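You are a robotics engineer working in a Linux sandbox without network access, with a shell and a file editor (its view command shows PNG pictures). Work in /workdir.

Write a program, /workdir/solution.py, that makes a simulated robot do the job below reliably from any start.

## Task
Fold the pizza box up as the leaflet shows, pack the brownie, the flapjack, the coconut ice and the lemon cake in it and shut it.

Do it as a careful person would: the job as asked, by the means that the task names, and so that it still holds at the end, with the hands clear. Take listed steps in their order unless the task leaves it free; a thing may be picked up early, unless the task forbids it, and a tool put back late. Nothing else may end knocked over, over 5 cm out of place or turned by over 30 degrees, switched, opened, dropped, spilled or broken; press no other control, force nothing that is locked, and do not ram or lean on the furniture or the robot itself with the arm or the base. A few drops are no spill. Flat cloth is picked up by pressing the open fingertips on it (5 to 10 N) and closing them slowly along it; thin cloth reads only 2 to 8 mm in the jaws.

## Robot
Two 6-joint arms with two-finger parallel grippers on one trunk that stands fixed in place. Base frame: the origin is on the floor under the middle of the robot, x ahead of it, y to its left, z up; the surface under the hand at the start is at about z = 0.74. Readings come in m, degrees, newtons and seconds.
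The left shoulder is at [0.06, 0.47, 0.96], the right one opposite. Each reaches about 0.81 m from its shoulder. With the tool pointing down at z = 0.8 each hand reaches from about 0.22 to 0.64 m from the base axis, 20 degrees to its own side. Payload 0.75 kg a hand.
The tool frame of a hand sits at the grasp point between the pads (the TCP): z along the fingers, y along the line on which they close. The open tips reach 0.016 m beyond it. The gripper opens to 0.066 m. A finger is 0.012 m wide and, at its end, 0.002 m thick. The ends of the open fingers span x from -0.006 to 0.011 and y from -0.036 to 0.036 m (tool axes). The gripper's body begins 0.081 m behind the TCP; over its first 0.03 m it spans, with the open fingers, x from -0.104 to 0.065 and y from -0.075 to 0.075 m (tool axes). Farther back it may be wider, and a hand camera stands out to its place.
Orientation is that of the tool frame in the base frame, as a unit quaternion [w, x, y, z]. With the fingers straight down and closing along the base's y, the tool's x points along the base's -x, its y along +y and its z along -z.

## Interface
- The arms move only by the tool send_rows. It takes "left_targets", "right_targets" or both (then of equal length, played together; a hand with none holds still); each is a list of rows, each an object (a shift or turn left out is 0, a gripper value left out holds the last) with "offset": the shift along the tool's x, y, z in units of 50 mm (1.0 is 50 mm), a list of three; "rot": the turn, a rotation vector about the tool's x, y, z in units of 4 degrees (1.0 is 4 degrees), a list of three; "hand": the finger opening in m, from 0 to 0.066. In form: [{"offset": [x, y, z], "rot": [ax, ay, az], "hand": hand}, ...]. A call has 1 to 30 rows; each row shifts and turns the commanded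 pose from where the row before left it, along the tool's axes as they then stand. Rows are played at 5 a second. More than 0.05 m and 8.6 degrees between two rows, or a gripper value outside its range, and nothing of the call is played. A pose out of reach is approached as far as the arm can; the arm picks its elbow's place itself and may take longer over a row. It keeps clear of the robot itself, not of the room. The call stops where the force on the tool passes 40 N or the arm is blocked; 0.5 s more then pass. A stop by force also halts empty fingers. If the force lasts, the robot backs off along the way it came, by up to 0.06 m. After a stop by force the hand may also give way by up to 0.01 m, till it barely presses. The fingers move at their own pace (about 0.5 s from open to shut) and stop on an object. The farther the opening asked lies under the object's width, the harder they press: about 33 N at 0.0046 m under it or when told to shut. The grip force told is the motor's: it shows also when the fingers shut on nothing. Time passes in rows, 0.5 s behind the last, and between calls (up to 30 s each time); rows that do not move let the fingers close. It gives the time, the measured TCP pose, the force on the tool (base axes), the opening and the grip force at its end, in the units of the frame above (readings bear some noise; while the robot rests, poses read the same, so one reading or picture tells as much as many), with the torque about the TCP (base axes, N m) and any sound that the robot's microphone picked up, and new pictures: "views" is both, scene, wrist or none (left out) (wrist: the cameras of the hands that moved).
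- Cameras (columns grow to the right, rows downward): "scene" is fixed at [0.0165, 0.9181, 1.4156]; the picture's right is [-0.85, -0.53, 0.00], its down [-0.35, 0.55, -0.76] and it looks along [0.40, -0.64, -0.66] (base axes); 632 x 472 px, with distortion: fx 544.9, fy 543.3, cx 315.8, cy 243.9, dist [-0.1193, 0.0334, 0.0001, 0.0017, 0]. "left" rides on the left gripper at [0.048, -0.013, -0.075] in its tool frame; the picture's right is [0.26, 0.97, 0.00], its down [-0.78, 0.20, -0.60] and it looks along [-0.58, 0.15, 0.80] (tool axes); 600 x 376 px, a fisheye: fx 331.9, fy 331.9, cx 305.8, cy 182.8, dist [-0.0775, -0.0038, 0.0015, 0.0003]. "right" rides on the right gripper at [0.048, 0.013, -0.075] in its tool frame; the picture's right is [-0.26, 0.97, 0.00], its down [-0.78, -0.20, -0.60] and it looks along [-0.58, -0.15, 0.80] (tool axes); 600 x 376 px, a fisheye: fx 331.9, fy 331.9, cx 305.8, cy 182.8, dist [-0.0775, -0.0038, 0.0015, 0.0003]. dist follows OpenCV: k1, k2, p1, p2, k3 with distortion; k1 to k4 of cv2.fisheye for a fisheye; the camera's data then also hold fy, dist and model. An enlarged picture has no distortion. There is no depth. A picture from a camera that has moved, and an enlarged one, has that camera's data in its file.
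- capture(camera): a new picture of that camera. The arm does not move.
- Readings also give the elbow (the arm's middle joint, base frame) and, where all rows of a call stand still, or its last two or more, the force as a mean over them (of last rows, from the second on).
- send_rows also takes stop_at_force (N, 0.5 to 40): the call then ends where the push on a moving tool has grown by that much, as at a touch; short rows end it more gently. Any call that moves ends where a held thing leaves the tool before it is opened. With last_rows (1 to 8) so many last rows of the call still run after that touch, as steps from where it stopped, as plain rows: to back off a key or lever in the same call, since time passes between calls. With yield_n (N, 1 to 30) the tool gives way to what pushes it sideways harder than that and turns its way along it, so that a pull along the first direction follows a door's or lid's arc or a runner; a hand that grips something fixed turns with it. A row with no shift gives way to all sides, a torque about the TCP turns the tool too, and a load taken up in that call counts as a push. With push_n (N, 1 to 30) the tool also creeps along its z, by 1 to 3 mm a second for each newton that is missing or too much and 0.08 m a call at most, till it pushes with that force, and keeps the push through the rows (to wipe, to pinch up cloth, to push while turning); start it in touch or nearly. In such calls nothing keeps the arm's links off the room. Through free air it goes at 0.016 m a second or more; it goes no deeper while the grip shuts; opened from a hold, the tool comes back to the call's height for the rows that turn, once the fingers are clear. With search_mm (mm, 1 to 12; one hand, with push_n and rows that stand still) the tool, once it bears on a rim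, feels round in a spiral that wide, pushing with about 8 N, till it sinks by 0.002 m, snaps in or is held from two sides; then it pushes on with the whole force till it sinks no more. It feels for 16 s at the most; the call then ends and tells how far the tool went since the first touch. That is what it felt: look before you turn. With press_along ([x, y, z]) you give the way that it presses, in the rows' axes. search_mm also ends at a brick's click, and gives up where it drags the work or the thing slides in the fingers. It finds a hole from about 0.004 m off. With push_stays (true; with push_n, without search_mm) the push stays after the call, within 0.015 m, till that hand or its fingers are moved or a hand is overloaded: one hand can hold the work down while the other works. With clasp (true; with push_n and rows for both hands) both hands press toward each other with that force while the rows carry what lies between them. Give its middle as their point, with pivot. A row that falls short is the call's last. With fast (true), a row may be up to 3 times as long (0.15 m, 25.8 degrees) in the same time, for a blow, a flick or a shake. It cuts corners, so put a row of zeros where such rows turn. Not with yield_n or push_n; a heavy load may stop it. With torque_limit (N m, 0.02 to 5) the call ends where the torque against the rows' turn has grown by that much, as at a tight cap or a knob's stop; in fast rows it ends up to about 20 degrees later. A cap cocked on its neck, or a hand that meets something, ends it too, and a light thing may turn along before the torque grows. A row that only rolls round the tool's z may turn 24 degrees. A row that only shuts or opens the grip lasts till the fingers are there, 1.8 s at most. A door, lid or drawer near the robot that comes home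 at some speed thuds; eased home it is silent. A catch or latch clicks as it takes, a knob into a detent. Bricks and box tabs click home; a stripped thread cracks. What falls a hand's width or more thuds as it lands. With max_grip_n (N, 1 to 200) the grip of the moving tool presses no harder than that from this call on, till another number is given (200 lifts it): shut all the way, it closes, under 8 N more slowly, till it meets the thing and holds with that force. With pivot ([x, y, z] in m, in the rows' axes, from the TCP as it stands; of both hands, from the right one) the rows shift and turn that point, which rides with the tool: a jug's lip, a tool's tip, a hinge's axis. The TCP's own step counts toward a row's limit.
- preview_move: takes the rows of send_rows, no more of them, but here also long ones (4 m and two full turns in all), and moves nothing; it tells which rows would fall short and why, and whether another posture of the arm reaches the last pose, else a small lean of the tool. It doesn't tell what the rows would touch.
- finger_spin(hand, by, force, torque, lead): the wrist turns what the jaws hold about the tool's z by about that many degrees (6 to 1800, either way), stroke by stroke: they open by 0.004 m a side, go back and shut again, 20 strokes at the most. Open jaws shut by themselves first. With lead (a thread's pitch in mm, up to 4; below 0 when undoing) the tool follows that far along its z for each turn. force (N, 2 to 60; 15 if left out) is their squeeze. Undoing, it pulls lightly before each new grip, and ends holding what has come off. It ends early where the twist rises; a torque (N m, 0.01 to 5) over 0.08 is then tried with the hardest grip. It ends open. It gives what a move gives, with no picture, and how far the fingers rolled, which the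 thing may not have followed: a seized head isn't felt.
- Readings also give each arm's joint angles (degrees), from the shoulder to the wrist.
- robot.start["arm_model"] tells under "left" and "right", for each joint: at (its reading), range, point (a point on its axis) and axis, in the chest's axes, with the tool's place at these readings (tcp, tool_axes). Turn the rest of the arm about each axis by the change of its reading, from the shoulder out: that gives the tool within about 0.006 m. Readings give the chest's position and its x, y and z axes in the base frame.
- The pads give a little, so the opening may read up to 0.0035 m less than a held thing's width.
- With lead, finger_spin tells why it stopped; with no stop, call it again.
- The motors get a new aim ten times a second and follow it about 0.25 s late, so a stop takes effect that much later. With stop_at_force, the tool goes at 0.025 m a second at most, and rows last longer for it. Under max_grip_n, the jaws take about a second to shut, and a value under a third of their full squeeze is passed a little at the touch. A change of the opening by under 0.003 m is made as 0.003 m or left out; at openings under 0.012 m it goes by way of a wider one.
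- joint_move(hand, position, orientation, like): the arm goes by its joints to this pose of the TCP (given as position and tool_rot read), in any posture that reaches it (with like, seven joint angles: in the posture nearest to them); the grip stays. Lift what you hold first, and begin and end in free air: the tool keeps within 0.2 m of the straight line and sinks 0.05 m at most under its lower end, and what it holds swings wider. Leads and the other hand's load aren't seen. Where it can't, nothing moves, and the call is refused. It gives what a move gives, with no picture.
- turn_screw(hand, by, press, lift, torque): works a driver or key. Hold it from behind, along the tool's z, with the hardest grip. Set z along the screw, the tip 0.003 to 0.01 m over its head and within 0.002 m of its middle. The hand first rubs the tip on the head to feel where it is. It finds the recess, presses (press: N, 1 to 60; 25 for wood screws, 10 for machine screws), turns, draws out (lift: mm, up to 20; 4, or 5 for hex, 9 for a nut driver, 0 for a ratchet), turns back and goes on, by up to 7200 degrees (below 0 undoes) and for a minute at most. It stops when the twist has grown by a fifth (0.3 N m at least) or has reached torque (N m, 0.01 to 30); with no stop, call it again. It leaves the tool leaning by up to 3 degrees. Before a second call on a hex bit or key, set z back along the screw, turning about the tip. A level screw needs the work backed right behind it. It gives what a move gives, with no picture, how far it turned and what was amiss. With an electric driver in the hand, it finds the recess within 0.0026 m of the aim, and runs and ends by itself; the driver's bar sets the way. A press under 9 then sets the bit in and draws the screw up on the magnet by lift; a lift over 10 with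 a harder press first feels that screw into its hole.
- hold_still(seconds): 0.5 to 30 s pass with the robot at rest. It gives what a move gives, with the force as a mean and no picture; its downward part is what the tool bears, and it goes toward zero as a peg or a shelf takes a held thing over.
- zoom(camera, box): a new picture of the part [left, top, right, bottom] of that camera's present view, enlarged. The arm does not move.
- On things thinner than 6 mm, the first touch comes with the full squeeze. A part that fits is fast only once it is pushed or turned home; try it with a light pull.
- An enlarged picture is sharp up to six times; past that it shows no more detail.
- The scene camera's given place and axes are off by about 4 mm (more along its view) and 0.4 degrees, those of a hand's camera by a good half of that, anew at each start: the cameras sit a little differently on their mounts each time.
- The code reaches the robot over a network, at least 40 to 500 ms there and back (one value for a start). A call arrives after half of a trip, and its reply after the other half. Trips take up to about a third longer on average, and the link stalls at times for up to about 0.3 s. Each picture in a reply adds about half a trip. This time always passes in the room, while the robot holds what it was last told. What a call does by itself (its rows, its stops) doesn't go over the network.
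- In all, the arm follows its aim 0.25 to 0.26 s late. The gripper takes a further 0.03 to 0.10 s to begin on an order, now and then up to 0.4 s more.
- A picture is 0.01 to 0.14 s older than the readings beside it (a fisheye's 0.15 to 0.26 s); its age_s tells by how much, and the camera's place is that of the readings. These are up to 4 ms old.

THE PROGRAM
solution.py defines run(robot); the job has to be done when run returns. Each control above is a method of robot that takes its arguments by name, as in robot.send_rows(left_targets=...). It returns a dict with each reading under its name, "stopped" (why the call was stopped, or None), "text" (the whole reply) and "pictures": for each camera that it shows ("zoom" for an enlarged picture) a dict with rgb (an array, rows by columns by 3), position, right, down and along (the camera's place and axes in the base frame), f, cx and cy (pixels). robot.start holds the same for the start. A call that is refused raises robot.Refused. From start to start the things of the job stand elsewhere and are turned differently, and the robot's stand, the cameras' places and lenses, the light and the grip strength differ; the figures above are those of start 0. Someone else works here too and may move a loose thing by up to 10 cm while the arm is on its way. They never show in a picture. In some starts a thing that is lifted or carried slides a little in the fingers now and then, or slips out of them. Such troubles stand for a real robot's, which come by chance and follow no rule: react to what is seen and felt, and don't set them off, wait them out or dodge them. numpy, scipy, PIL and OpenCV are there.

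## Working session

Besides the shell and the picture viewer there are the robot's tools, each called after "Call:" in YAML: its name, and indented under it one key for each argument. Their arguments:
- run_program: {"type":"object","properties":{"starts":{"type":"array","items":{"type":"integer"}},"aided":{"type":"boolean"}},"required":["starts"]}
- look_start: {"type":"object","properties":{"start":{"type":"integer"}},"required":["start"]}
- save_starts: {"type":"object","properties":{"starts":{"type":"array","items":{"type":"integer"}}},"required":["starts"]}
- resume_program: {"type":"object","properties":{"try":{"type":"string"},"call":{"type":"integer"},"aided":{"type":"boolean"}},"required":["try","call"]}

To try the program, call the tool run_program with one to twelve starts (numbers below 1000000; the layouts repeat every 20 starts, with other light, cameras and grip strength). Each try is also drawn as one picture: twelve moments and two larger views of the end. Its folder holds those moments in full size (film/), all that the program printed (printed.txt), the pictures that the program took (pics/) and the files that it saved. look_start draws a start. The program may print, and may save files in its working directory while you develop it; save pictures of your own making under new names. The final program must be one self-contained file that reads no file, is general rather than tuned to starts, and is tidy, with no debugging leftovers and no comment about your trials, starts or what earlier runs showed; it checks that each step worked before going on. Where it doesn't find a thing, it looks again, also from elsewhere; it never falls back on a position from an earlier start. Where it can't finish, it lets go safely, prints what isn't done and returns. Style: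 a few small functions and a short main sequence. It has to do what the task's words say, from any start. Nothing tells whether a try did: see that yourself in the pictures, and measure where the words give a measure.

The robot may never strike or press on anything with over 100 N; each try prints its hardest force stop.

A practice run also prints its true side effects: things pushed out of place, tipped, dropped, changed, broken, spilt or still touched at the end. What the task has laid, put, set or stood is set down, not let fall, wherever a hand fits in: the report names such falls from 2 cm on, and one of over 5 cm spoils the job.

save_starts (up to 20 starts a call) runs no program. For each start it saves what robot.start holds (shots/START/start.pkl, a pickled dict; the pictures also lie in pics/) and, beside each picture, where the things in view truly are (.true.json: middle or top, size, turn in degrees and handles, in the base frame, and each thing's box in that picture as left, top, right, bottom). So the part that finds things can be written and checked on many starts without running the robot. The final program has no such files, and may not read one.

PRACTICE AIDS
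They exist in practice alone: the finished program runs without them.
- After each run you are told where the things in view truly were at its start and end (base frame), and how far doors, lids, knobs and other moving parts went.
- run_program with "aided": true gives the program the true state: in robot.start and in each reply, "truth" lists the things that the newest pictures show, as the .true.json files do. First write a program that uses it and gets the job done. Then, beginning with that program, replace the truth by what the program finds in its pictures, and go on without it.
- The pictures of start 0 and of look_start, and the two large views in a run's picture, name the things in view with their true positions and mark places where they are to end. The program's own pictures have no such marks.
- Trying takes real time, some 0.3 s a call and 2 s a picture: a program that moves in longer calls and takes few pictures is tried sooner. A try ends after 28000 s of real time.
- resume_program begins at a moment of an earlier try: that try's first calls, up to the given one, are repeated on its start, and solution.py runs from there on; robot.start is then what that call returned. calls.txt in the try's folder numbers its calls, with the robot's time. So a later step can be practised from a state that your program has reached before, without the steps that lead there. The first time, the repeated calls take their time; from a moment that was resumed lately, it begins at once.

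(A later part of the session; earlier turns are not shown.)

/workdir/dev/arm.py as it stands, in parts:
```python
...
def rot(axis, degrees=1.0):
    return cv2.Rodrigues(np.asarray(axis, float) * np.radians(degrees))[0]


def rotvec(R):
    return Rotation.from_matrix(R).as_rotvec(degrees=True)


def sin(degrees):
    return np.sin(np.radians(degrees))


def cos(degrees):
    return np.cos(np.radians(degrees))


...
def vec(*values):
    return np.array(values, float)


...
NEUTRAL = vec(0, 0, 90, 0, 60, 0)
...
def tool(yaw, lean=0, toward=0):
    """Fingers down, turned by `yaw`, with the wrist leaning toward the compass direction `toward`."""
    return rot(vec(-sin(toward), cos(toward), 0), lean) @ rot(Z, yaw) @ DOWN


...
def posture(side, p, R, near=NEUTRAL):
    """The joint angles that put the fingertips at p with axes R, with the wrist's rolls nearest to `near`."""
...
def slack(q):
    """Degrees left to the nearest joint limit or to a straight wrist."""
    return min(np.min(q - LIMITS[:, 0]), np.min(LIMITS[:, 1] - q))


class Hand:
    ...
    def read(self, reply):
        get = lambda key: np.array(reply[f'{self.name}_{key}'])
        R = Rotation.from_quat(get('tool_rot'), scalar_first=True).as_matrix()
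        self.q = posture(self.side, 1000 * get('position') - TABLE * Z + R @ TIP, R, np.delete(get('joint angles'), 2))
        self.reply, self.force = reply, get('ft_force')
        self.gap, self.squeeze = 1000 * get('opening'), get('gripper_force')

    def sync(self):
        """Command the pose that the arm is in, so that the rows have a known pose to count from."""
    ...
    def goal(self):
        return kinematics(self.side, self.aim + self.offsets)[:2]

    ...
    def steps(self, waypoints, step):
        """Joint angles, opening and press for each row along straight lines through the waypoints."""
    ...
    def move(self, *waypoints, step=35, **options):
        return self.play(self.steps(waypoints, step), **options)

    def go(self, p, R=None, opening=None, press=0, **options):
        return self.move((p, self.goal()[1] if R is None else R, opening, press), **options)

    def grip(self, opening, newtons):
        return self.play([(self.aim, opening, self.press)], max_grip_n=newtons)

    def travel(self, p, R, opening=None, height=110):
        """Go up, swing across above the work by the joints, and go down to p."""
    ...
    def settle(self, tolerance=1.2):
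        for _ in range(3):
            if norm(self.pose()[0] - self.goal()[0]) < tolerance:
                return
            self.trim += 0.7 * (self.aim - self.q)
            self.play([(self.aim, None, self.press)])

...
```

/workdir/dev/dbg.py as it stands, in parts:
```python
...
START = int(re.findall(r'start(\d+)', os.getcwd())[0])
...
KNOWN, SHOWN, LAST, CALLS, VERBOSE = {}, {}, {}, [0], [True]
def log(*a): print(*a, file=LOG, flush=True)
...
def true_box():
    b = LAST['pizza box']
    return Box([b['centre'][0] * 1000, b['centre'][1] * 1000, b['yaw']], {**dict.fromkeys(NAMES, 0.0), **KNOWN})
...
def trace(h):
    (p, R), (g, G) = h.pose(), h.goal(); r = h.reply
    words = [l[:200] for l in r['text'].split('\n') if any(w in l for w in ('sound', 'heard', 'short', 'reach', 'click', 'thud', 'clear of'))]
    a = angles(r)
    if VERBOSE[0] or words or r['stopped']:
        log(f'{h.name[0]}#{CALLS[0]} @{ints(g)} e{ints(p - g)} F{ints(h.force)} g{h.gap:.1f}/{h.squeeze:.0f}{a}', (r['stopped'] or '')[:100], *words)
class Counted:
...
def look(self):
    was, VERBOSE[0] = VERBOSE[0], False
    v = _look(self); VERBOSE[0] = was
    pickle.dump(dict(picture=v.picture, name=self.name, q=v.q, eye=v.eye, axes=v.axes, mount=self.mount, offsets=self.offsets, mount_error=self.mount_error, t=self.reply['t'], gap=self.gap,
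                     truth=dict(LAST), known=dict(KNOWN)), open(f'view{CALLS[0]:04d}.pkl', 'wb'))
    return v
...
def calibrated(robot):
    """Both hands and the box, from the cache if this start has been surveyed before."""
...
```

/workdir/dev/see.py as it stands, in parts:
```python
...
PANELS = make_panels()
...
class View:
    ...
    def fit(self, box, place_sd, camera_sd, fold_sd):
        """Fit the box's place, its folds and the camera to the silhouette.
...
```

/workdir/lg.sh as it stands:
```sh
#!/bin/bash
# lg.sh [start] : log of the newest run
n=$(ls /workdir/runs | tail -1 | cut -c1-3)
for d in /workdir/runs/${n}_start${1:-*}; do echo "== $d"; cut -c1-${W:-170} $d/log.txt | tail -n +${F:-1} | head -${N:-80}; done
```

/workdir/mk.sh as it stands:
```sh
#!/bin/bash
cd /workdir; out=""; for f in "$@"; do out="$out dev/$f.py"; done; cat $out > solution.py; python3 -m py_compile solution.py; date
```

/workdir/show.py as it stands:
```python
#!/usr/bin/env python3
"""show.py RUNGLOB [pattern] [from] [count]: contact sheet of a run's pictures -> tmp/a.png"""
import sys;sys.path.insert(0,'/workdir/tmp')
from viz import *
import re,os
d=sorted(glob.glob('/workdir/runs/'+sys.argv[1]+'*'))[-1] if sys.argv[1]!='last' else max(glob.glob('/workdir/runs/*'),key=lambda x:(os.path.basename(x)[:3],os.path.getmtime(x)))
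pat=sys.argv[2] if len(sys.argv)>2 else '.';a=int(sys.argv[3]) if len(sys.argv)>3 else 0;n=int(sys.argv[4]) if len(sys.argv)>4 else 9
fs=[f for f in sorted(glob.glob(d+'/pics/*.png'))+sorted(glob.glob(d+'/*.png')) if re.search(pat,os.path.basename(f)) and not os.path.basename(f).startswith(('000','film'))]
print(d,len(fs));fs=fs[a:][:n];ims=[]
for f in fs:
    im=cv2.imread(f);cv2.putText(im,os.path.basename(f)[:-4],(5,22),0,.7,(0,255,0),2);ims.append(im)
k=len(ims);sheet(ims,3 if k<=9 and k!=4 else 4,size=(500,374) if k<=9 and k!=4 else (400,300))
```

Call:
run_program:
  starts: [18,38,58,78]
  aided: true

```text
start 18: the program ran to its end; ended at 163 s after 123 calls; force stops 4, the hardest at 44 N; side effects: none; picture: runs/019_start18/film.png
truly, at the start (base frame, m): pizza box middle [0.392, 0.191, 0.741], turned 3.0 degrees; brownie middle [0.499, -0.299, 0.759], turned -117.0 degrees; pizza box inside top [0.392, 0.192, 0.743], turned 3.0 degrees; flapjack middle [0.537, -0.222, 0.759], turned -115.0 degrees; coconut ice middle [0.409, -0.255, 0.759], turned -113.0 degrees; lemon cake middle [0.448, -0.178, 0.759], turned -116.0 degrees; pizza box left front ear middle [0.285, 0.068, 0.741], turned to -0.0 degrees (shut 90.0, open 0.0); square cake slab middle [0.473, -0.238, 0.744], turned -116.0 degrees; pizza box front wall middle [0.397, 0.074, 0.741], turned to -0.0 degrees (shut 90.0, open 0.0); pizza box wall top middle [0.398, 0.045, 0.741], turned to -0.0 degrees (shut 90.0, open 0.0); pizza box left side middle [0.28, 0.186, 0.741], turned to 0.0 degrees (shut 90.0, open 0.0); pizza box inner wall middle [0.399, 0.016, 0.741], turned to 0.0 degrees (shut 90.0, open 0.0); pizza box right front ear middle [0.509, 0.078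, 0.741], turned to -0.0 degrees (shut 90.0, open 0.0); pizza box left back ear middle [0.275, 0.302, 0.741], turned to 0.0 degrees (shut 90.0, open 0.0); pizza box right side middle [0.504, 0.196, 0.741], turned to 0.0 degrees (shut 90.0, open 0.0); pizza box back wall middle [0.386, 0.308, 0.741], turned to -0.0 degrees (shut 90.0, open 0.0)
truly, at the end (base frame, m): pizza box middle [0.387, 0.218, 0.742], turned 2.0 degrees; brownie middle [0.499, -0.299, 0.759], turned -117.0 degrees; pizza box inside top [0.387, 0.22, 0.743], turned 2.0 degrees; pizza box lid flap middle [0.376, 0.554, 0.742], turned to 0.3 degrees (shut 90.0, open 0.0); pizza box lid middle [0.379, 0.447, 0.741], turned to -0.0 degrees (shut 90.0, open 0.0); pizza box right lid wing middle [0.481, 0.454, 0.742], turned to 0.4 degrees (shut 90.0, open 0.0); pizza box left lid wing middle [0.28, 0.447, 0.752], turned to 32.5 degrees (shut 90.0, open 0.0); pizza box back wall middle [0.383, 0.335, 0.741], turned to 0.0 degrees (shut 90.0, open 0.0); pizza box right back ear middle [0.495, 0.338, 0.742], turned to 0.3 degrees (shut 90.0, open 0.0); pizza box left back ear middle [0.271, 0.331, 0.743], turned to 0.2 degrees (shut 90.0, open 0.0); square cake slab middle [0.473, -0.238, 0.744], turned -116.0 degrees; pizza box right side middle [0.499, 0.221, 0.742], turned to 0.1 degrees (shut 90.0, open 0.0); pizza box left side middle [0.275, 0.214, 0.743], turned to 3.8 degrees (shut 90.0, open 0.0)
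truly, parts that move: pizza box left front ear turns from 90 (shut) to 0 (open) degrees: -0 at the start, -0 to 0.4 on the way, 0.4 at the end; pizza box front wall turns from 90 (shut) to 0 (open) degrees: -0 at the start, -0 to 0.4 on the way, 0.1 at the end; pizza box wall top turns from 90 (shut) to 0 (open) degrees: -0 at the start, -0.1 to -0 on the way, -0.1 at the end; pizza box left side turns from 90 (shut) to 0 (open) degrees: 0 at the start, 0 to 3.8 on the way, 3.8 at the end; pizza box inner wall turns from 90 (shut) to 0 (open) degrees: 0 at the start, 0 to 0 on the way, -0 at the end; pizza box right front ear turns from 90 (shut) to 0 (open) degrees: -0 at the start, -0 to 0.3 on the way, 0.3 at the end; pizza box left back ear turns from 90 (shut) to 0 (open) degrees: 0 at the start, 0 to 0.4 on the way, 0.2 at the end; pizza box right side turns from 90 (shut) to 0 (open) degrees: 0 at the start, 0 to 0.2 on the way, 0.1 at the end

start 38: the program ran to its end; ended at 159 s after 126 calls; force stops 6, the hardest at 42 N; side effects: none; picture: runs/019_start38/film.png
truly, at the start (base frame, m): pizza box middle [0.392, 0.191, 0.741], turned 3.0 degrees; brownie middle [0.499, -0.299, 0.759], turned -117.0 degrees; pizza box inside top [0.392, 0.192, 0.743], turned 3.0 degrees; flapjack middle [0.537, -0.222, 0.759], turned -115.0 degrees; coconut ice middle [0.409, -0.255, 0.759], turned -113.0 degrees; lemon cake middle [0.448, -0.178, 0.759], turned -116.0 degrees; pizza box front wall middle [0.397, 0.074, 0.741], turned to -0.0 degrees (shut 90.0, open 0.0); pizza box left front ear middle [0.285, 0.068, 0.741], turned to -0.0 degrees (shut 90.0, open 0.0); pizza box wall top middle [0.398, 0.045, 0.741], turned to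 -0.0 degrees (shut 90.0, open 0.0); pizza box inner wall middle [0.399, 0.016, 0.741], turned to 0.0 degrees (shut 90.0, open 0.0); pizza box left side middle [0.28, 0.186, 0.741], turned to 0.0 degrees (shut 90.0, open 0.0); pizza box right front ear middle [0.509, 0.078, 0.741], turned to -0.0 degrees (shut 90.0, open 0.0); pizza box right side middle [0.504, 0.196, 0.741], turned to 0.0 degrees (shut 90.0, open 0.0); pizza box back wall middle [0.386, 0.308, 0.741], turned to -0.0 degrees (shut 90.0, open 0.0); pizza box left back ear middle [0.275, 0.302, 0.741], turned to 0.0 degrees (shut 90.0, open 0.0); square cake slab middle [0.473, -0.238, 0.744], turned -116.0 degrees
truly, at the end (base frame, m): pizza box middle [0.403, 0.186, 0.742], turned -5.0 degrees; brownie middle [0.499, -0.299, 0.759], turned -117.0 degrees; pizza box inside top [0.403, 0.188, 0.743], turned -5.0 degrees; flapjack middle [0.537, -0.222, 0.759], turned -115.0 degrees; coconut ice middle [0.409, -0.255, 0.759], turned -113.0 degrees; lemon cake middle [0.448, -0.178, 0.759], turned -116.0 degrees; pizza box lid flap middle [0.431, 0.521, 0.742], turned to 0.4 degrees (shut 90.0, open 0.0); pizza box lid middle [0.422, 0.414, 0.741], turned to 0.1 degrees (shut 90.0, open 0.0); pizza box right lid wing middle [0.524, 0.409, 0.742], turned to 0.4 degrees (shut 90.0, open 0.0); pizza box left lid wing middle [0.323, 0.426, 0.751], turned to 27.5 degrees (shut 90.0, open 0.0); pizza box back wall middle [0.413, 0.303, 0.742], turned to -0.2 degrees (shut 90.0, open 0.0); pizza box right back ear middle [0.524, 0.293, 0.742], turned to 0.2 degrees (shut 90.0, open 0.0); pizza box left back ear middle [0.303, 0.311, 0.751], turned to -0.1 degrees (shut 90.0, open 0.0); square cake slab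 middle [0.473, -0.238, 0.744], turned -116.0 degrees; pizza box right side middle [0.515, 0.177, 0.742], turned to 0.1 degrees (shut 90.0, open 0.0); pizza box left side middle [0.293, 0.195, 0.751], turned to 20.6 degrees (shut 90.0, open 0.0)
truly, parts that move: pizza box front wall turns from 90 (shut) to 0 (open) degrees: -0 at the start, -0 to 0.7 on the way, 0.4 at the end; pizza box left front ear turns from 90 (shut) to 0 (open) degrees: -0 at the start, -0 to -0 on the way, -0 at the end; pizza box wall top turns from 90 (shut) to 0 (open) degrees: -0 at the start, -0.1 to -0 on the way, -0.1 at the end; pizza box inner wall turns from 90 (shut) to 0 (open) degrees: 0 at the start, 0 to 0 on the way, -0 at the end; pizza box left side turns from 90 (shut) to 0 (open) degrees: 0 at the start, 0 to 21.6 on the way, 20.6 at the end; pizza box right front ear turns from 90 (shut) to 0 (open) degrees: -0 at the start, -0 to 0.3 on the way, 0.3 at the end; pizza box right side turns from 90 (shut) to 0 (open) degrees: 0 at the start, 0 to 0.2 on the way, 0.1 at the end; pizza box back wall turns from 90 (shut) to 0 (open) degrees: -0 at the start, -0.4 to 0.1 on the way, -0.2 at the end

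start 58: the program ran to its end; ended at 170 s after 123 calls; force stops 0; side effects: none; picture: runs/019_start58/film.png
truly, at the start (base frame, m): pizza box middle [0.392, 0.191, 0.741], turned 3.0 degrees; brownie middle [0.499, -0.299, 0.759], turned -117.0 degrees; pizza box inside top [0.392, 0.192, 0.743], turned 3.0 degrees; flapjack middle [0.537, -0.222, 0.759], turned -115.0 degrees; coconut ice middle [0.409, -0.255, 0.759], turned -113.0 degrees; lemon cake middle [0.448, -0.178, 0.759], turned -116.0 degrees; pizza box front wall middle [0.397, 0.074, 0.741], turned to -0.0 degrees (shut 90.0, open 0.0); pizza box left front ear middle [0.285, 0.068, 0.741], turned to -0.0 degrees (shut 90.0, open 0.0); pizza box wall top middle [0.398, 0.045, 0.741], turned to -0.0 degrees (shut 90.0, open 0.0); pizza box inner wall middle [0.399, 0.016, 0.741], turned to 0.0 degrees (shut 90.0, open 0.0); square cake slab middle [0.473, -0.238, 0.744], turned -116.0 degrees; pizza box left side middle [0.28, 0.186, 0.741], turned to 0.0 degrees (shut 90.0, open 0.0); pizza box right front ear middle [0.509, 0.078, 0.741], turned to -0.0 degrees (shut 90.0, open 0.0); pizza box right side middle [0.504, 0.196, 0.741], turned to 0.0 degrees (shut 90.0, open 0.0); pizza box back wall middle [0.386, 0.308, 0.741], turned to -0.0 degrees (shut 90.0, open 0.0); pizza box left back ear middle [0.275, 0.302, 0.741], turned to 0.0 degrees (shut 90.0, open 0.0)
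truly, at the end (base frame, m): pizza box middle [0.653, 0.572, 0.741], turned 78.0 degrees; brownie middle [0.499, -0.299, 0.759], turned -117.0 degrees; pizza box inside top [0.651, 0.572, 0.743], turned 78.0 degrees; flapjack middle [0.537, -0.222, 0.759], turned -115.0 degrees; coconut ice middle [0.409, -0.255, 0.759], turned -113.0 degrees; lemon cake middle [0.448, -0.178, 0.759], turned -116.0 degrees; pizza box left lid wing middle [0.404, 0.522, 0.749], turned to 21.2 degrees (shut 90.0, open 0.0); pizza box lid middle [0.428, 0.619, 0.742], turned to -0.0 degrees (shut 90.0, open 0.0); pizza box left back ear middle [0.516, 0.489, 0.752], turned to 1.0 degrees (shut 90.0, open 0.0); pizza box back wall middle [0.538, 0.596, 0.742], turned to 0.0 degrees (shut 90.0, open 0.0); pizza box lid flap middle [0.323, 0.642, 0.742], turned to 1.2 degrees (shut 90.0, open 0.0); pizza box right lid wing middle [0.446, 0.72, 0.742], turned to 0.1 degrees (shut 90.0, open 0.0); pizza box left side middle [0.63, 0.464, 0.752], turned to 23.7 degrees (shut 90.0, open 0.0); pizza box right back ear middle [0.562, 0.706, 0.742], turned to 1.2 degrees (shut 90.0, open 0.0); pizza box right side middle [0.676, 0.682, 0.742], turned to 0.2 degrees (shut 90.0, open 0.0); square cake slab middle [0.473, -0.238, 0.744], turned -116.0 degrees
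truly, parts that move: pizza box front wall turns from 90 (shut) to 0 (open) degrees: -0 at the start, -0 to 0.3 on the way, 0.3 at the end; pizza box left front ear turns from 90 (shut) to 0 (open) degrees: -0 at the start, -0 to 0.5 on the way, 0.3 at the end; pizza box wall top turns from 90 (shut) to 0 (open) degrees: -0 at the start, -0 to -0 on the way, -0 at the end; pizza box inner wall turns from 90 (shut) to 0 (open) degrees: 0 at the start, 0 to 0 on the way, -0 at the end; pizza box left side turns from 90 (shut) to 0 (open) degrees: 0 at the start, 0 to 47.1 on the way, 23.7 at the end; pizza box right front ear turns from 90 (shut) to 0 (open) degrees: -0 at the start, -0 to -0 on the way, 0 at the end; pizza box right side turns from 90 (shut) to 0 (open) degrees: 0 at the start, 0 to 0.2 on the way, 0.2 at the end; pizza box back wall turns from 90 (shut) to 0 (open) degrees: -0 at the start, -0.3 to 8.3 on the way, 0 at the end

start 78: the program ran to its end; ended at 161 s after 121 calls; force stops 1, the hardest at 40 N; side effects: none; picture: runs/019_start78/film.png
truly, at the start (base frame, m): pizza box middle [0.392, 0.191, 0.741], turned 3.0 degrees; brownie middle [0.499, -0.299, 0.759], turned -117.0 degrees; pizza box inside top [0.392, 0.192, 0.743], turned 3.0 degrees; flapjack middle [0.537, -0.222, 0.759], turned -115.0 degrees; coconut ice middle [0.409, -0.255, 0.759], turned -113.0 degrees; lemon cake middle [0.448, -0.178, 0.759], turned -116.0 degrees; square cake slab middle [0.473, -0.238, 0.744], turned -116.0 degrees; pizza box left front ear middle [0.285, 0.068, 0.741], turned to -0.0 degrees (shut 90.0, open 0.0); pizza box wall top middle [0.398, 0.045, 0.741], turned to -0.0 degrees (shut 90.0, open 0.0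); pizza box inner wall middle [0.399, 0.016, 0.741], turned to 0.0 degrees (shut 90.0, open 0.0); pizza box front wall middle [0.397, 0.074, 0.741], turned to -0.0 degrees (shut 90.0, open 0.0); pizza box left side middle [0.28, 0.186, 0.741], turned to 0.0 degrees (shut 90.0, open 0.0); pizza box right front ear middle [0.509, 0.078, 0.741], turned to -0.0 degrees (shut 90.0, open 0.0); pizza box left back ear middle [0.275, 0.302, 0.741], turned to 0.0 degrees (shut 90.0, open 0.0); pizza box right side middle [0.504, 0.196, 0.741], turned to 0.0 degrees (shut 90.0, open 0.0); pizza box back wall middle [0.386, 0.308, 0.741], turned to -0.0 degrees (shut 90.0, open 0.0)
truly, at the end (base frame, m): pizza box middle [0.435, 0.166, 0.742], turned -2.0 degrees; brownie middle [0.499, -0.299, 0.759], turned -117.0 degrees; pizza box inside top [0.435, 0.167, 0.743], turned -2.0 degrees; flapjack middle [0.537, -0.222, 0.759], turned -115.0 degrees; coconut ice middle [0.409, -0.255, 0.759], turned -113.0 degrees; lemon cake middle [0.448, -0.178, 0.759], turned -116.0 degrees; pizza box lid flap middle [0.446, 0.502, 0.742], turned to 0.4 degrees (shut 90.0, open 0.0); pizza box lid middle [0.442, 0.395, 0.741], turned to 0.0 degrees (shut 90.0, open 0.0); pizza box right lid wing middle [0.544, 0.395, 0.742], turned to 0.4 degrees (shut 90.0, open 0.0); pizza box left lid wing middle [0.341, 0.401, 0.744], turned to 6.0 degrees (shut 90.0, open 0.0); pizza box back wall middle [0.439, 0.283, 0.742], turned to -0.0 degrees (shut 90.0, open 0.0); pizza box right back ear middle [0.551, 0.279, 0.742], turned to 0.3 degrees (shut 90.0, open 0.0); pizza box left back ear middle [0.329, 0.286, 0.751], turned to 0.1 degrees (shut 90.0, open 0.0); square cake slab middle [0.473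, -0.238, 0.744], turned -116.0 degrees; pizza box right side middle [0.547, 0.162, 0.742], turned to 0.0 degrees (shut 90.0, open 0.0); pizza box left side middle [0.325, 0.169, 0.751], turned to 20.7 degrees (shut 90.0, open 0.0)
truly, parts that move: pizza box left front ear turns from 90 (shut) to 0 (open) degrees: -0 at the start, -0 to -0 on the way, 0 at the end; pizza box wall top turns from 90 (shut) to 0 (open) degrees: -0 at the start, -0 to -0 on the way, -0 at the end; pizza box inner wall turns from 90 (shut) to 0 (open) degrees: 0 at the start, 0 to 0 on the way, -0 at the end; pizza box front wall turns from 90 (shut) to 0 (open) degrees: -0 at the start, -0 to 0.2 on the way, 0.2 at the end; pizza box left side turns from 90 (shut) to 0 (open) degrees: 0 at the start, 0 to 42.4 on the way, 20.7 at the end; pizza box right front ear turns from 90 (shut) to 0 (open) degrees: -0 at the start, -0 to 0.1 on the way, 0.1 at the end; pizza box left back ear turns from 90 (shut) to 0 (open) degrees: 0 at the start, 0 to 0.3 on the way, 0.1 at the end; pizza box right side turns from 90 (shut) to 0 (open) degrees: 0 at the start, -0.3 to 0.1 on the way, 0 at the end
```

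```bash
cd /workdir; W=130 N=42 ./lg.sh 58; W=130 N=30 ./lg.sh 18
```

```text
== /workdir/runs/019_start58
[222, 228, 232, 117, 127, 141, 179, 150, 103, 250, 260, 175, 110, 233, 130] [3.1 1.7 2.  1.1 1.9 1.7 1.3 2.2 2.9 1.2 0.4 0.9 1.  1
20 20 gap
--- near side
l#56 @284,186,123 e-1,-0,1 F-2,2,-0 g65.9/0 
  seen [392.6 189.3   2.6] true [392. 191.   3.] n 155
l#59 @284,184,10 e-1,2,0 F0,-0,0 g65.9/0 
l#60 @284,184,10 e-1,1,-2 F-0,1,1 g65.9/0 
l#61 @284,184,10 e-1,1,-1 F0,1,-0 g65.9/0 
l#62 @284,184,10 e-1,0,-1 F-0,1,-1 g65.9/0 
l#63 @284,184,2 e-2,2,1 F-2,4,29 g65.5/0 
l#64 @286,184,2 e-1,2,1 F-4,4,24 g59.0/15 [391,191,3] 
l#65 @296,185,25 e-1,4,-6 F-8,-6,25 g43.6/0 NS=3 [399,188,0] 
l#66 @296,185,25 e-0,4,-6 F-9,-4,24 g43.6/0 
l#67 @296,185,25 e-0,4,-6 F-7,-5,23 g43.6/0 
l#68 @301,185,26 e3,-1,4 F-1,0,-0 g46.8/0 [405,191,1] 
l#69 @284,184,33 e0,-3,2 F2,-3,-1 g65.9/0 
--- near side
l#70 @284,184,123 e-1,2,-1 F0,0,-1 g65.9/0 
  seen [405.9 189.4   0.8] true [405. 191.   1.] n 155
l#73 @297,188,10 e-1,2,2 F0,-0,1 g65.9/0 
l#74 @297,188,10 e-0,1,-1 F-0,1,1 g65.9/0 
l#75 @297,188,10 e1,1,-1 F-1,1,1 g65.9/0 
l#76 @297,188,10 e-0,-1,-1 F0,0,-0 g65.9/0 
l#77 @297,188,2 e-2,1,1 F-2,2,30 g65.5/0 
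l#78 @299,188,2 e-2,1,1 F-3,3,25 g58.0/12 [404,190,1] 
l#79 @309,188,25 e-2,3,-4 F-10,-4,28 g48.2/10 NS=47 [411,187,-2] 
l#80 @309,188,25 e-2,3,-4 F-9,-4,29 g48.2/11 
l#81 @309,188,25 e-2,3,-4 F-9,-2,28 g48.2/10 
l#83 @312,188,29 e0,-1,1 F-1,-0,-0 g46.1/0 NS=23 [416,188,-1] 
l#84 @297,188,33 e-0,0,-1 F2,-1,-1 g65.9/0 
--- near wing
l#85 @306,433,123 e3,-0,-1 F1,-0,-0 g65.9/0 
  seen [418.  189.4  -1.7] true [416. 188.  -1.] n 275
l#88 @328,437,10 e-0,-0,0 F-0,0,-0 g65.9/0 
l#89 @328,437,2 e-2,1,0 F-5,1,30 g64.8/0 
l#90 @330,437,2 e-2,1,0 F-8,-2,27 g58.7/16 
l#92 @339,438,18 e-0,-0,0 F1,-0,4 g42.5/0 nw=24 [420,186,-3 tilt1] stopped (left hand): the held thing left the tool; the commande
l#93 @342,437,24 e-2,2,-6 F-6,-1,19 g40.0/0 [420,186,-3] 
l#94 @342,437,24 e-2,2,-6 F-7,-2,19 g40.0/0 
l#95 @347,437,25 e0,1,-1 F-2,0,-1 g42.8/0 [433,187,-2 tilt2] 
l#96 @328,437,33 e1,1,-0 F2,-0,-3 g65.9/1 [405,187,-2 tilt50] 
--- flap
== /workdir/runs/019_start18
[220, 129, 129, 33, 121, 138, 115, 100, 107, 247, 128, 174, 71, 120, 123] [2.2 1.9 2.8 1.5 1.3 2.2 2.7 1.8 0.7 0.8 1.  1.1 2.4 1.2
28 12 shut
--- near side
l#56 @284,187,123 e-2,0,-1 F-2,2,0 g66.1/0 
  seen [393.1 191.4   2.8] true [392. 191.   3.] n 136
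l#59 @284,186,10 e0,1,-1 F0,-0,1 g66.1/0 
l#61 @283,189,3 e-0,0,0 F-1,0,1 g66.1/0 
l#62 @286,186,2 e-1,3,1 F-2,2,34 g59.5/10 [391,190,2] 
l#64 @305,197,13 e-0,0,0 F0,-2,3 g28.3/0 [394,195,2] 
l#65 @297,187,25 e18,26,-20 F1,-6,20 g0.7/0 [391,209,2] 
l#66 @297,187,25 e18,26,-20 F0,-5,20 g0.7/0 
l#67 @317,188,11 e-0,1,0 F-3,1,2 g0.0/21 [392,207,2] 
l#68 @284,186,33 e-1,-1,0 F2,-2,-0 g66.1/0 [393,206,2] 
--- near side
l#69 @284,186,123 e0,1,-0 F1,0,-1 g66.1/0 
  seen [394.5 206.8   2.6] true [393. 206.   2.] n 126
l#72 @286,202,10 e-2,1,1 F1,-0,1 g66.1/0 
l#73 @286,202,10 e-1,2,-1 F-1,2,1 g66.1/0 
l#74 @286,202,10 e1,-0,-0 F-1,2,-0 g66.1/0 
l#75 @286,202,10 e1,0,-0 F-0,1,0 g66.1/0 
l#77 @284,204,3 e-0,0,0 F-0,1,1 g66.1/0 
l#78 @288,202,2 e0,3,1 F-3,3,32 g59.8/10 
l#79 @298,202,25 e15,20,-17 F-0,-7,22 g10.9/0 NS=2 [392,219,1] 
l#80 @298,202,25 e16,24,-21 F2,-7,19 g0.0/19 [389,222,1] 
l#81 @298,202,25 e16,24,-21 F1,-5,18 g0.0/18 
l#82 @319,203,10 e-2,1,-0 F-3,1,1 g0.0/19 [390,220,1] 
l#83 @286,202,33 e-1,-1,-2 F3,-2,-2 g66.1/0 
--- near wing
l#84 @287,447,123 e0,-1,1 F2,-0,0 g66.1/0 
  seen [391.5 223.    0.8] true [390. 220.   1.] n 164
```

```bash
cd /workdir && W=330 F=29 N=14 ./lg.sh 58; W=130 N=60 ./lg.sh 38 | grep -v 'F.*,-\?[0-2] g6'; ./show.py 019_start58 left 16 9
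```

```text
== /workdir/runs/019_start58
l#83 @312,188,29 e0,-1,1 F-1,-0,-0 g46.1/0 NS=23 [416,188,-1] 
l#84 @297,188,33 e-0,0,-1 F2,-1,-1 g65.9/0 
--- near wing
l#85 @306,433,123 e3,-0,-1 F1,-0,-0 g65.9/0 
  seen [418.  189.4  -1.7] true [416. 188.  -1.] n 275
l#88 @328,437,10 e-0,-0,0 F-0,0,-0 g65.9/0 
l#89 @328,437,2 e-2,1,0 F-5,1,30 g64.8/0 
l#90 @330,437,2 e-2,1,0 F-8,-2,27 g58.7/16 
l#92 @339,438,18 e-0,-0,0 F1,-0,4 g42.5/0 nw=24 [420,186,-3 tilt1] stopped (left hand): the held thing left the tool; the commanded pose is now the measured one
l#93 @342,437,24 e-2,2,-6 F-6,-1,19 g40.0/0 [420,186,-3] 
l#94 @342,437,24 e-2,2,-6 F-7,-2,19 g40.0/0 
l#95 @347,437,25 e0,1,-1 F-2,0,-1 g42.8/0 [433,187,-2 tilt2] 
l#96 @328,437,33 e1,1,-0 F2,-0,-3 g65.9/1 [405,187,-2 tilt50] 
--- flap
== /workdir/runs/019_start38
[216, 128, 90, 19, 116, 120, 147, 101, 107, 232, 153, 156, 62, 117, 114] [2.2 2.  1.4 2.2 2.  0.7 2.1 2.3 1.  0.8 1.2 0.7 2.2 1.5]
28 18 shut
--- near side
  seen [391.4 191.4   2.5] true [392. 191.   3.] n 106
l#60 @282,187,2 e-3,3,1 F-4,5,33 g65.5/0 
l#64 @298,193,17 e-0,0,0 F1,-1,3 g41.1/0 NS=9 [396,187,-1] 
l#66 @307,212,6 e-0,0,0 F1,0,2 g0.0/0 [393,200,-2] 
l#67 @295,187,25 e12,26,-20 F1,-8,20 g0.0/0 
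l#68 @315,188,10 e-0,2,-2 F-3,2,2 g0.0/0 [398,193,-1] 
--- near side
  seen [399.1 192.6  -1. ] true [400. 193.  -1.] n 96
l#79 @292,194,2 e-3,1,2 F-1,-0,27 g55.8/16 [398,192,-1] 
l#81 @299,197,21 e-1,-0,1 F-3,1,1 g51.0/0 NS=22 [405,188,-4] 
l#83 @316,217,6 e0,-0,0 F1,-0,2 g0.0/0 [402,199,-5] 
l#84 @302,194,25 e14,23,-20 F3,-8,20 g0.0/0 
l#85 @323,194,10 e-1,1,-1 F-3,2,1 g0.0/0 [405,194,-4] 
--- near wing
  seen [404.8 196.1  -4.2] true [406. 194.  -4.] n 158
l#94 @326,448,2 e-2,1,0 F-6,2,30 g64.8/0 
l#95 @328,447,2 e-1,1,0 F-6,-1,25 g57.0/15 [405,194,-4] 
l#96 @340,447,24 e-2,2,-3 F-14,-2,36 g47.3/13 nw=61 
l#97 @340,447,24 e-4,2,-6 F-14,-1,31 g41.0/17 nw=49 [409,193,-5] 
l#98 @340,447,24 e-4,2,-6 F-14,1,32 g41.0/16 [410,193,-5] 
l#100 @346,445,26 e0,-0,0 F-1,-0,0 g1.3/0 nw=28 [418,191,-6] 
--- flap
  seen [416.6 191.1  -5.5] true [418. 191.  -6.] n 63
l#106 @448,519,2 e-3,0,-0 F2,0,31 g65.8/1 
l#107 @448,517,2 e-3,0,0 F2,-1,30 g61.1/16 
l#108 @447,505,24 e-18,-17,-16 F6,2,26 g11.3/0 [409,188,-5] 
l#109 @447,505,24 e-21,-20,-20 F6,2,21 g0.0/20 [408,190,-5] 
l#110 @447,505,24 e-21,-20,-20 F7,0,21 g0.0/19 
l#111 @445,486,10 e-1,1,-1 F-2,2,1 g0.0/20 [409,190,-5] 
--- flap
  seen [407.7 187.8  -5.3] true [410. 188.  -5.] n 54
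l#120 @438,516,2 e-5,2,-0 F-4,-0,36 g66.0/0 
/workdir/runs/019_start58 20
```

View /workdir/tmp/a.png

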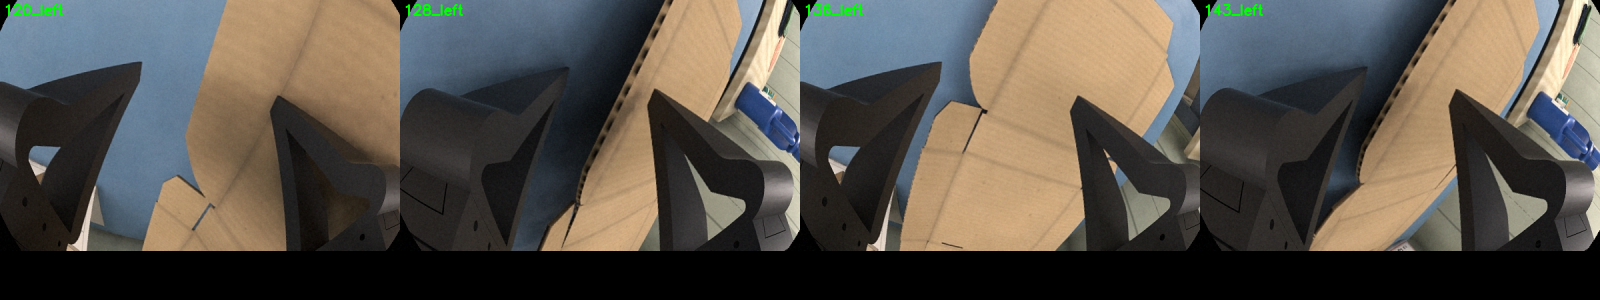

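```bash
cd /workdir && ls runs/019_start58/film runs/019_start58/pics | grep -v json | tr '\n' ' '; sed -n '88,104p' runs/019_start58/calls.txt; W=200 F=42 N=24 ./lg.sh 58
```

```text
runs/019_start58/film: 00_0s.png 01_11s.png 02_31s.png 03_44s.png 04_56s.png 05_75s.png 06_87s.png 07_106s.png 08_119s.png 09_134s.png 10_159s.png 11_170s.png  runs/019_start58/pics: 000_left.png 000_right.png 000_scene.png 008_left.png 011_left.png 015_left.png 019_left.png 022_left.png 026_left.png 030_left.png 033_left.png 037_left.png 041_left.png 046_right.png 049_right.png 053_right.png 057_right.png 062_right.png 066_right.png 071_left.png 079_left.png 088_left.png 096_left.png 106_left.png 110_left.png 120_left.png 128_left.png 136_left.png 143_left.png 88 121.8 s send_rows
89 122.6 s send_rows
90 124.0 s send_rows
91 127.2 s send_rows
92 128.1 s joint_move
93 129.7 s send_rows
94 131.4 s send_rows
95 132.2 s send_rows
96 134.2 s send_rows
97 137.7 s send_rows
98 138.6 s send_rows
99 138.7 s capture
100 140.3 s send_rows
101 141.2 s send_rows
102 142.0 s send_rows
103 142.9 s send_rows
104 143.7 s send_rows
== /workdir/runs/019_start58
--- flap
l#97 @427,519,123 e-0,-1,-2 F-3,-0,0 g65.9/0 B=2 [677,588,87 tilt51] 
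  seen [418.  189.4  -1.7] true [676. 581.  87.] n 0
l#100 @427,519,10 e-1,-1,1 F-0,-1,0 g65.9/0 B=7 lid=8 [673,574,78 tilt22] 
l#101 @427,519,10 e-1,-0,-1 F0,-1,1 g65.9/0 [671,574,78 tilt22] 
l#102 @427,519,10 e-1,-0,-1 F-3,-1,2 g65.9/0 [670,574,78 tilt22] 
l#103 @427,519,10 e-1,-0,-1 F-2,-2,1 g65.9/0 
l#104 @427,519,2 e-1,1,3 F-5,-3,30 g64.8/0 nb=8 lid=13 [670,577,78 tilt22] 
l#105 @427,517,2 e-1,8,2 F-4,1,30 g54.0/0 
l#106 @427,505,24 e-5,5,-8 F10,10,17 g40.3/0 nb=1 nw=21 lid=6 [662,569,77 tilt18] 
l#107 @427,505,24 e-5,5,-8 F9,10,16 g40.3/0 
l#108 @427,505,24 e-5,5,-8 F8,10,17 g40.3/0 
l#109 @427,500,25 e5,-1,1 F1,-1,-2 g43.2/0 
l#110 @427,519,33 e0,3,-1 F-1,0,-1 g65.9/0 
--- flap
l#111 @427,519,123 e-2,2,-0 F-0,-0,-2 g65.9/0 
  seen [414.9 189.    0.7] true [662. 569.  77.] n 1
l#114 @411,518,10 e-2,-2,0 F1,-0,2 g65.9/0 lid=8 fl=3 [661,570,78 tilt19] 
l#115 @411,518,10 e-1,-1,-1 F-1,-1,2 g65.9/0 [662,570,78 tilt20] 
l#116 @411,518,10 e-0,0,-0 F-2,-1,-0 g65.9/0 [661,570,77 tilt20] 
l#117 @411,518,2 e-1,3,2 F-3,-3,34 g65.2/0 nb=7 lid=11 fb=7 [661,572,78 tilt19] 
l#118 @411,516,2 e-1,10,2 F-2,3,29 g54.4/1 [661,572,78 tilt18] 
l#119 @411,505,24 e-5,5,-8 F8,9,15 g42.1/0 B=0 nb=1 lid=-0 fb=1 fl=1 [653,572,78] 
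l#120 @411,505,24 e-5,5,-8 F7,10,16 g42.1/0 
```

View /workdir/runs/019_start58/film.png

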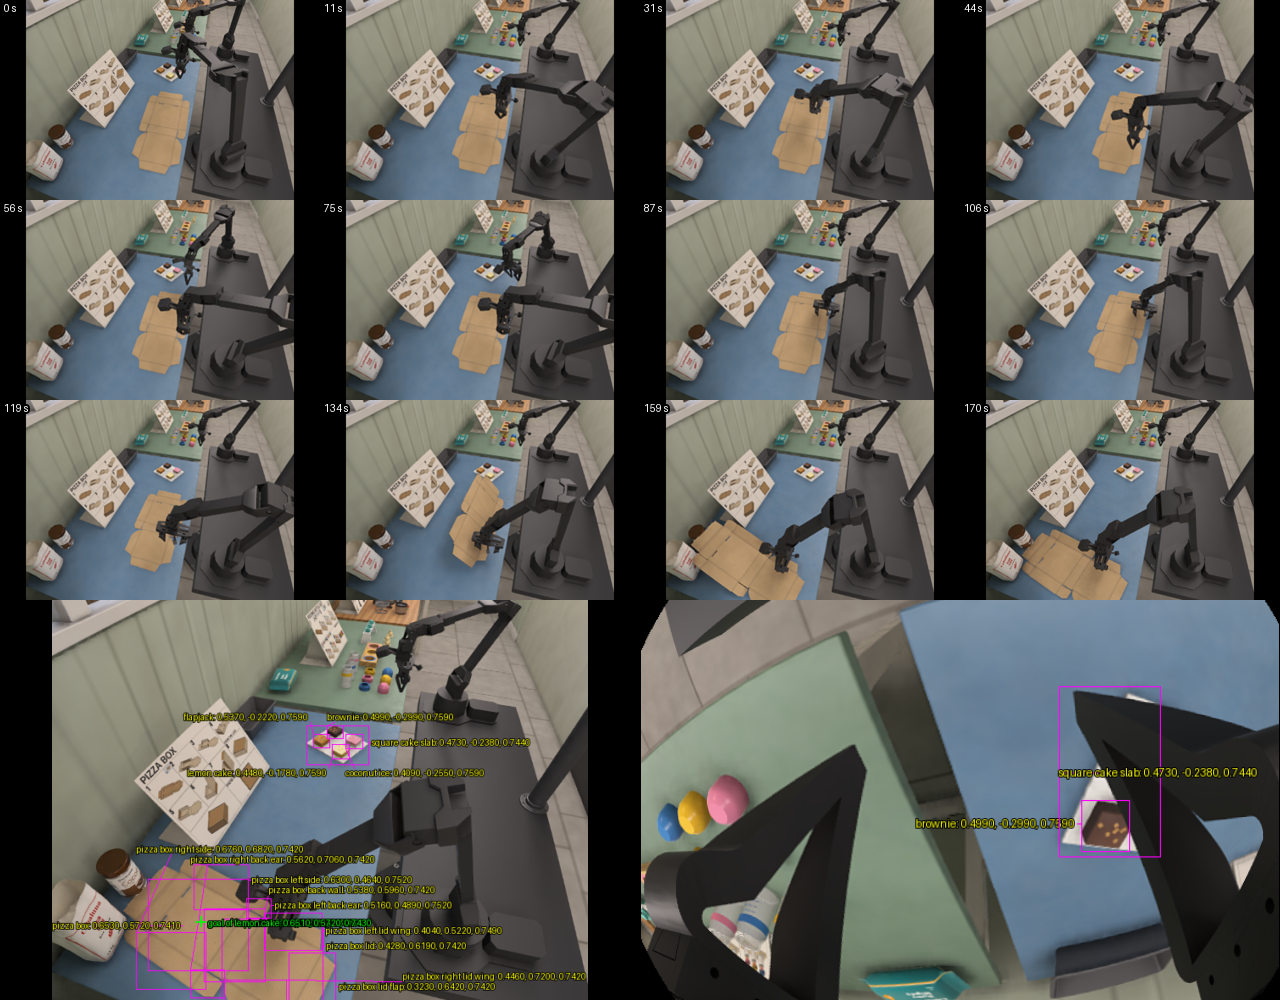

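```bash
cd /workdir && cat > dev/e1.py <<'EOF'
WIDTH = {'side': 51.5, 'wing': 44.4, 'flap': 42.5, 'inner': 55.4}
def straddle(box, name, twist, lean, gap, inside, press=0, z=0, opening=None):
    _, crease, outward, _ = PANELS['top' if name == 'inner' else name]
    heading = box.place[2] + outward
    e = vec(cos(heading), sin(heading), 0)
    n = e * cos(lean) + Z * sin(lean)
    R = rot(n, twist * max(lean, 0)) @ tool(box.place[2] - (90 if outward % 180 == 0 else 0), lean, heading + 180)
    return box.at(*crease, 3 + z + 2 * max(0, sin(lean))) - inside * e + n * gap / 2, R, gap if opening is None else opening, press
def ease(hand, way):
    q, least = NEUTRAL, 99
    for p, R, *_ in way:
        q = posture(hand.side, p, R, q); least = min(least, slack(q))
    return least
def locate(box, hand):
    view = hand.look()
    box.folds.update(KNOWN)
    seen, nudge, cov, support = view.fit(box, (8, 3), (0.5, 0.15), {})
    box.place = seen.place
    log('  seen', box.place, 'true', true_box().place, 'n', support)
def run(robot):
    robot = Counted(robot)
    left, right, box = calibrated(robot)
    P, G, mode = {18: (13, 8, 'steps'), 38: (13, 8, 'one'), 58: (13, 15, 'fast'), 78: (13, 15, 'one')}[START]
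    log(P, G, mode)
    for name in ('near side', 'far side', 'near wing', 'far wing', 'flap', 'inner'):
        w = WIDTH[name.split()[-1]]
        for attempt in range(2):
            d = 62 - w
            twist = max((0, 0.4, -0.4), key=lambda t: min(14, ease(left, [straddle(box, name, t, lean, 60, d) for lean in range(0, 46, 5)])))
            log('---', name, twist)
            at = lambda *a, **k: straddle(box, name, twist, *a, **k)
            VERBOSE[0] = False
            left.travel(*at(0, 66, d, z=120)[:3]); locate(box, left)
            left.move(at(-2.6, 66, d, z=8), max_grip_n=200); left.settle()
            VERBOSE[0] = True
            left.move(at(-2.6, 66, d, P))
            left.grip(0, G)
            gap = lambda lean: d * cos(lean) + w * cos(np.degrees(np.arcsin(d / w * sin(lean)))) - 2
            way = [at(lean, gap(lean), d, P, opening=0) for lean in (5, 12.5, 20, 27.5, 35, 42.5)]
            if mode == 'steps':
                for x in way:
                    if not left.move(x) or left.gap < w - 10: break
            elif mode == 'one': left.move(*way)
            else:
                rows = [r for s in list(left.steps(way, 35)) for r in left.rows(*s)]
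                merged = []
                for a, b in zip(rows[::2], rows[1::2] + [{'offset': [0, 0, 0], 'rot': [0, 0, 0]}]):
                    Ra = rot(4 * vec(*a['rot']))
                    merged.append({'offset': list(vec(*a['offset']) + Ra @ vec(*b['offset'])), 'rot': list(rotvec(Ra @ rot(4 * vec(*b['rot']))) / 4)})
                left.read(robot.send_rows(left_targets=merged, fast=True)); trace(left)
                if left.reply['stopped']: left.sync()
            p, R = left.goal()
            left.go(p + 6 * Z, R); left.go(p + 8 * Z, R, 66)
            left.go(p + 40 * Z, R, 66)
            if KNOWN.get(name, 0) + KNOWN.get('top', 0) * (name == 'inner') > 10: break
EOF
./mk.sh arm see cal dbg e1
```

```text
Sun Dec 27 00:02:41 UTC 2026
```

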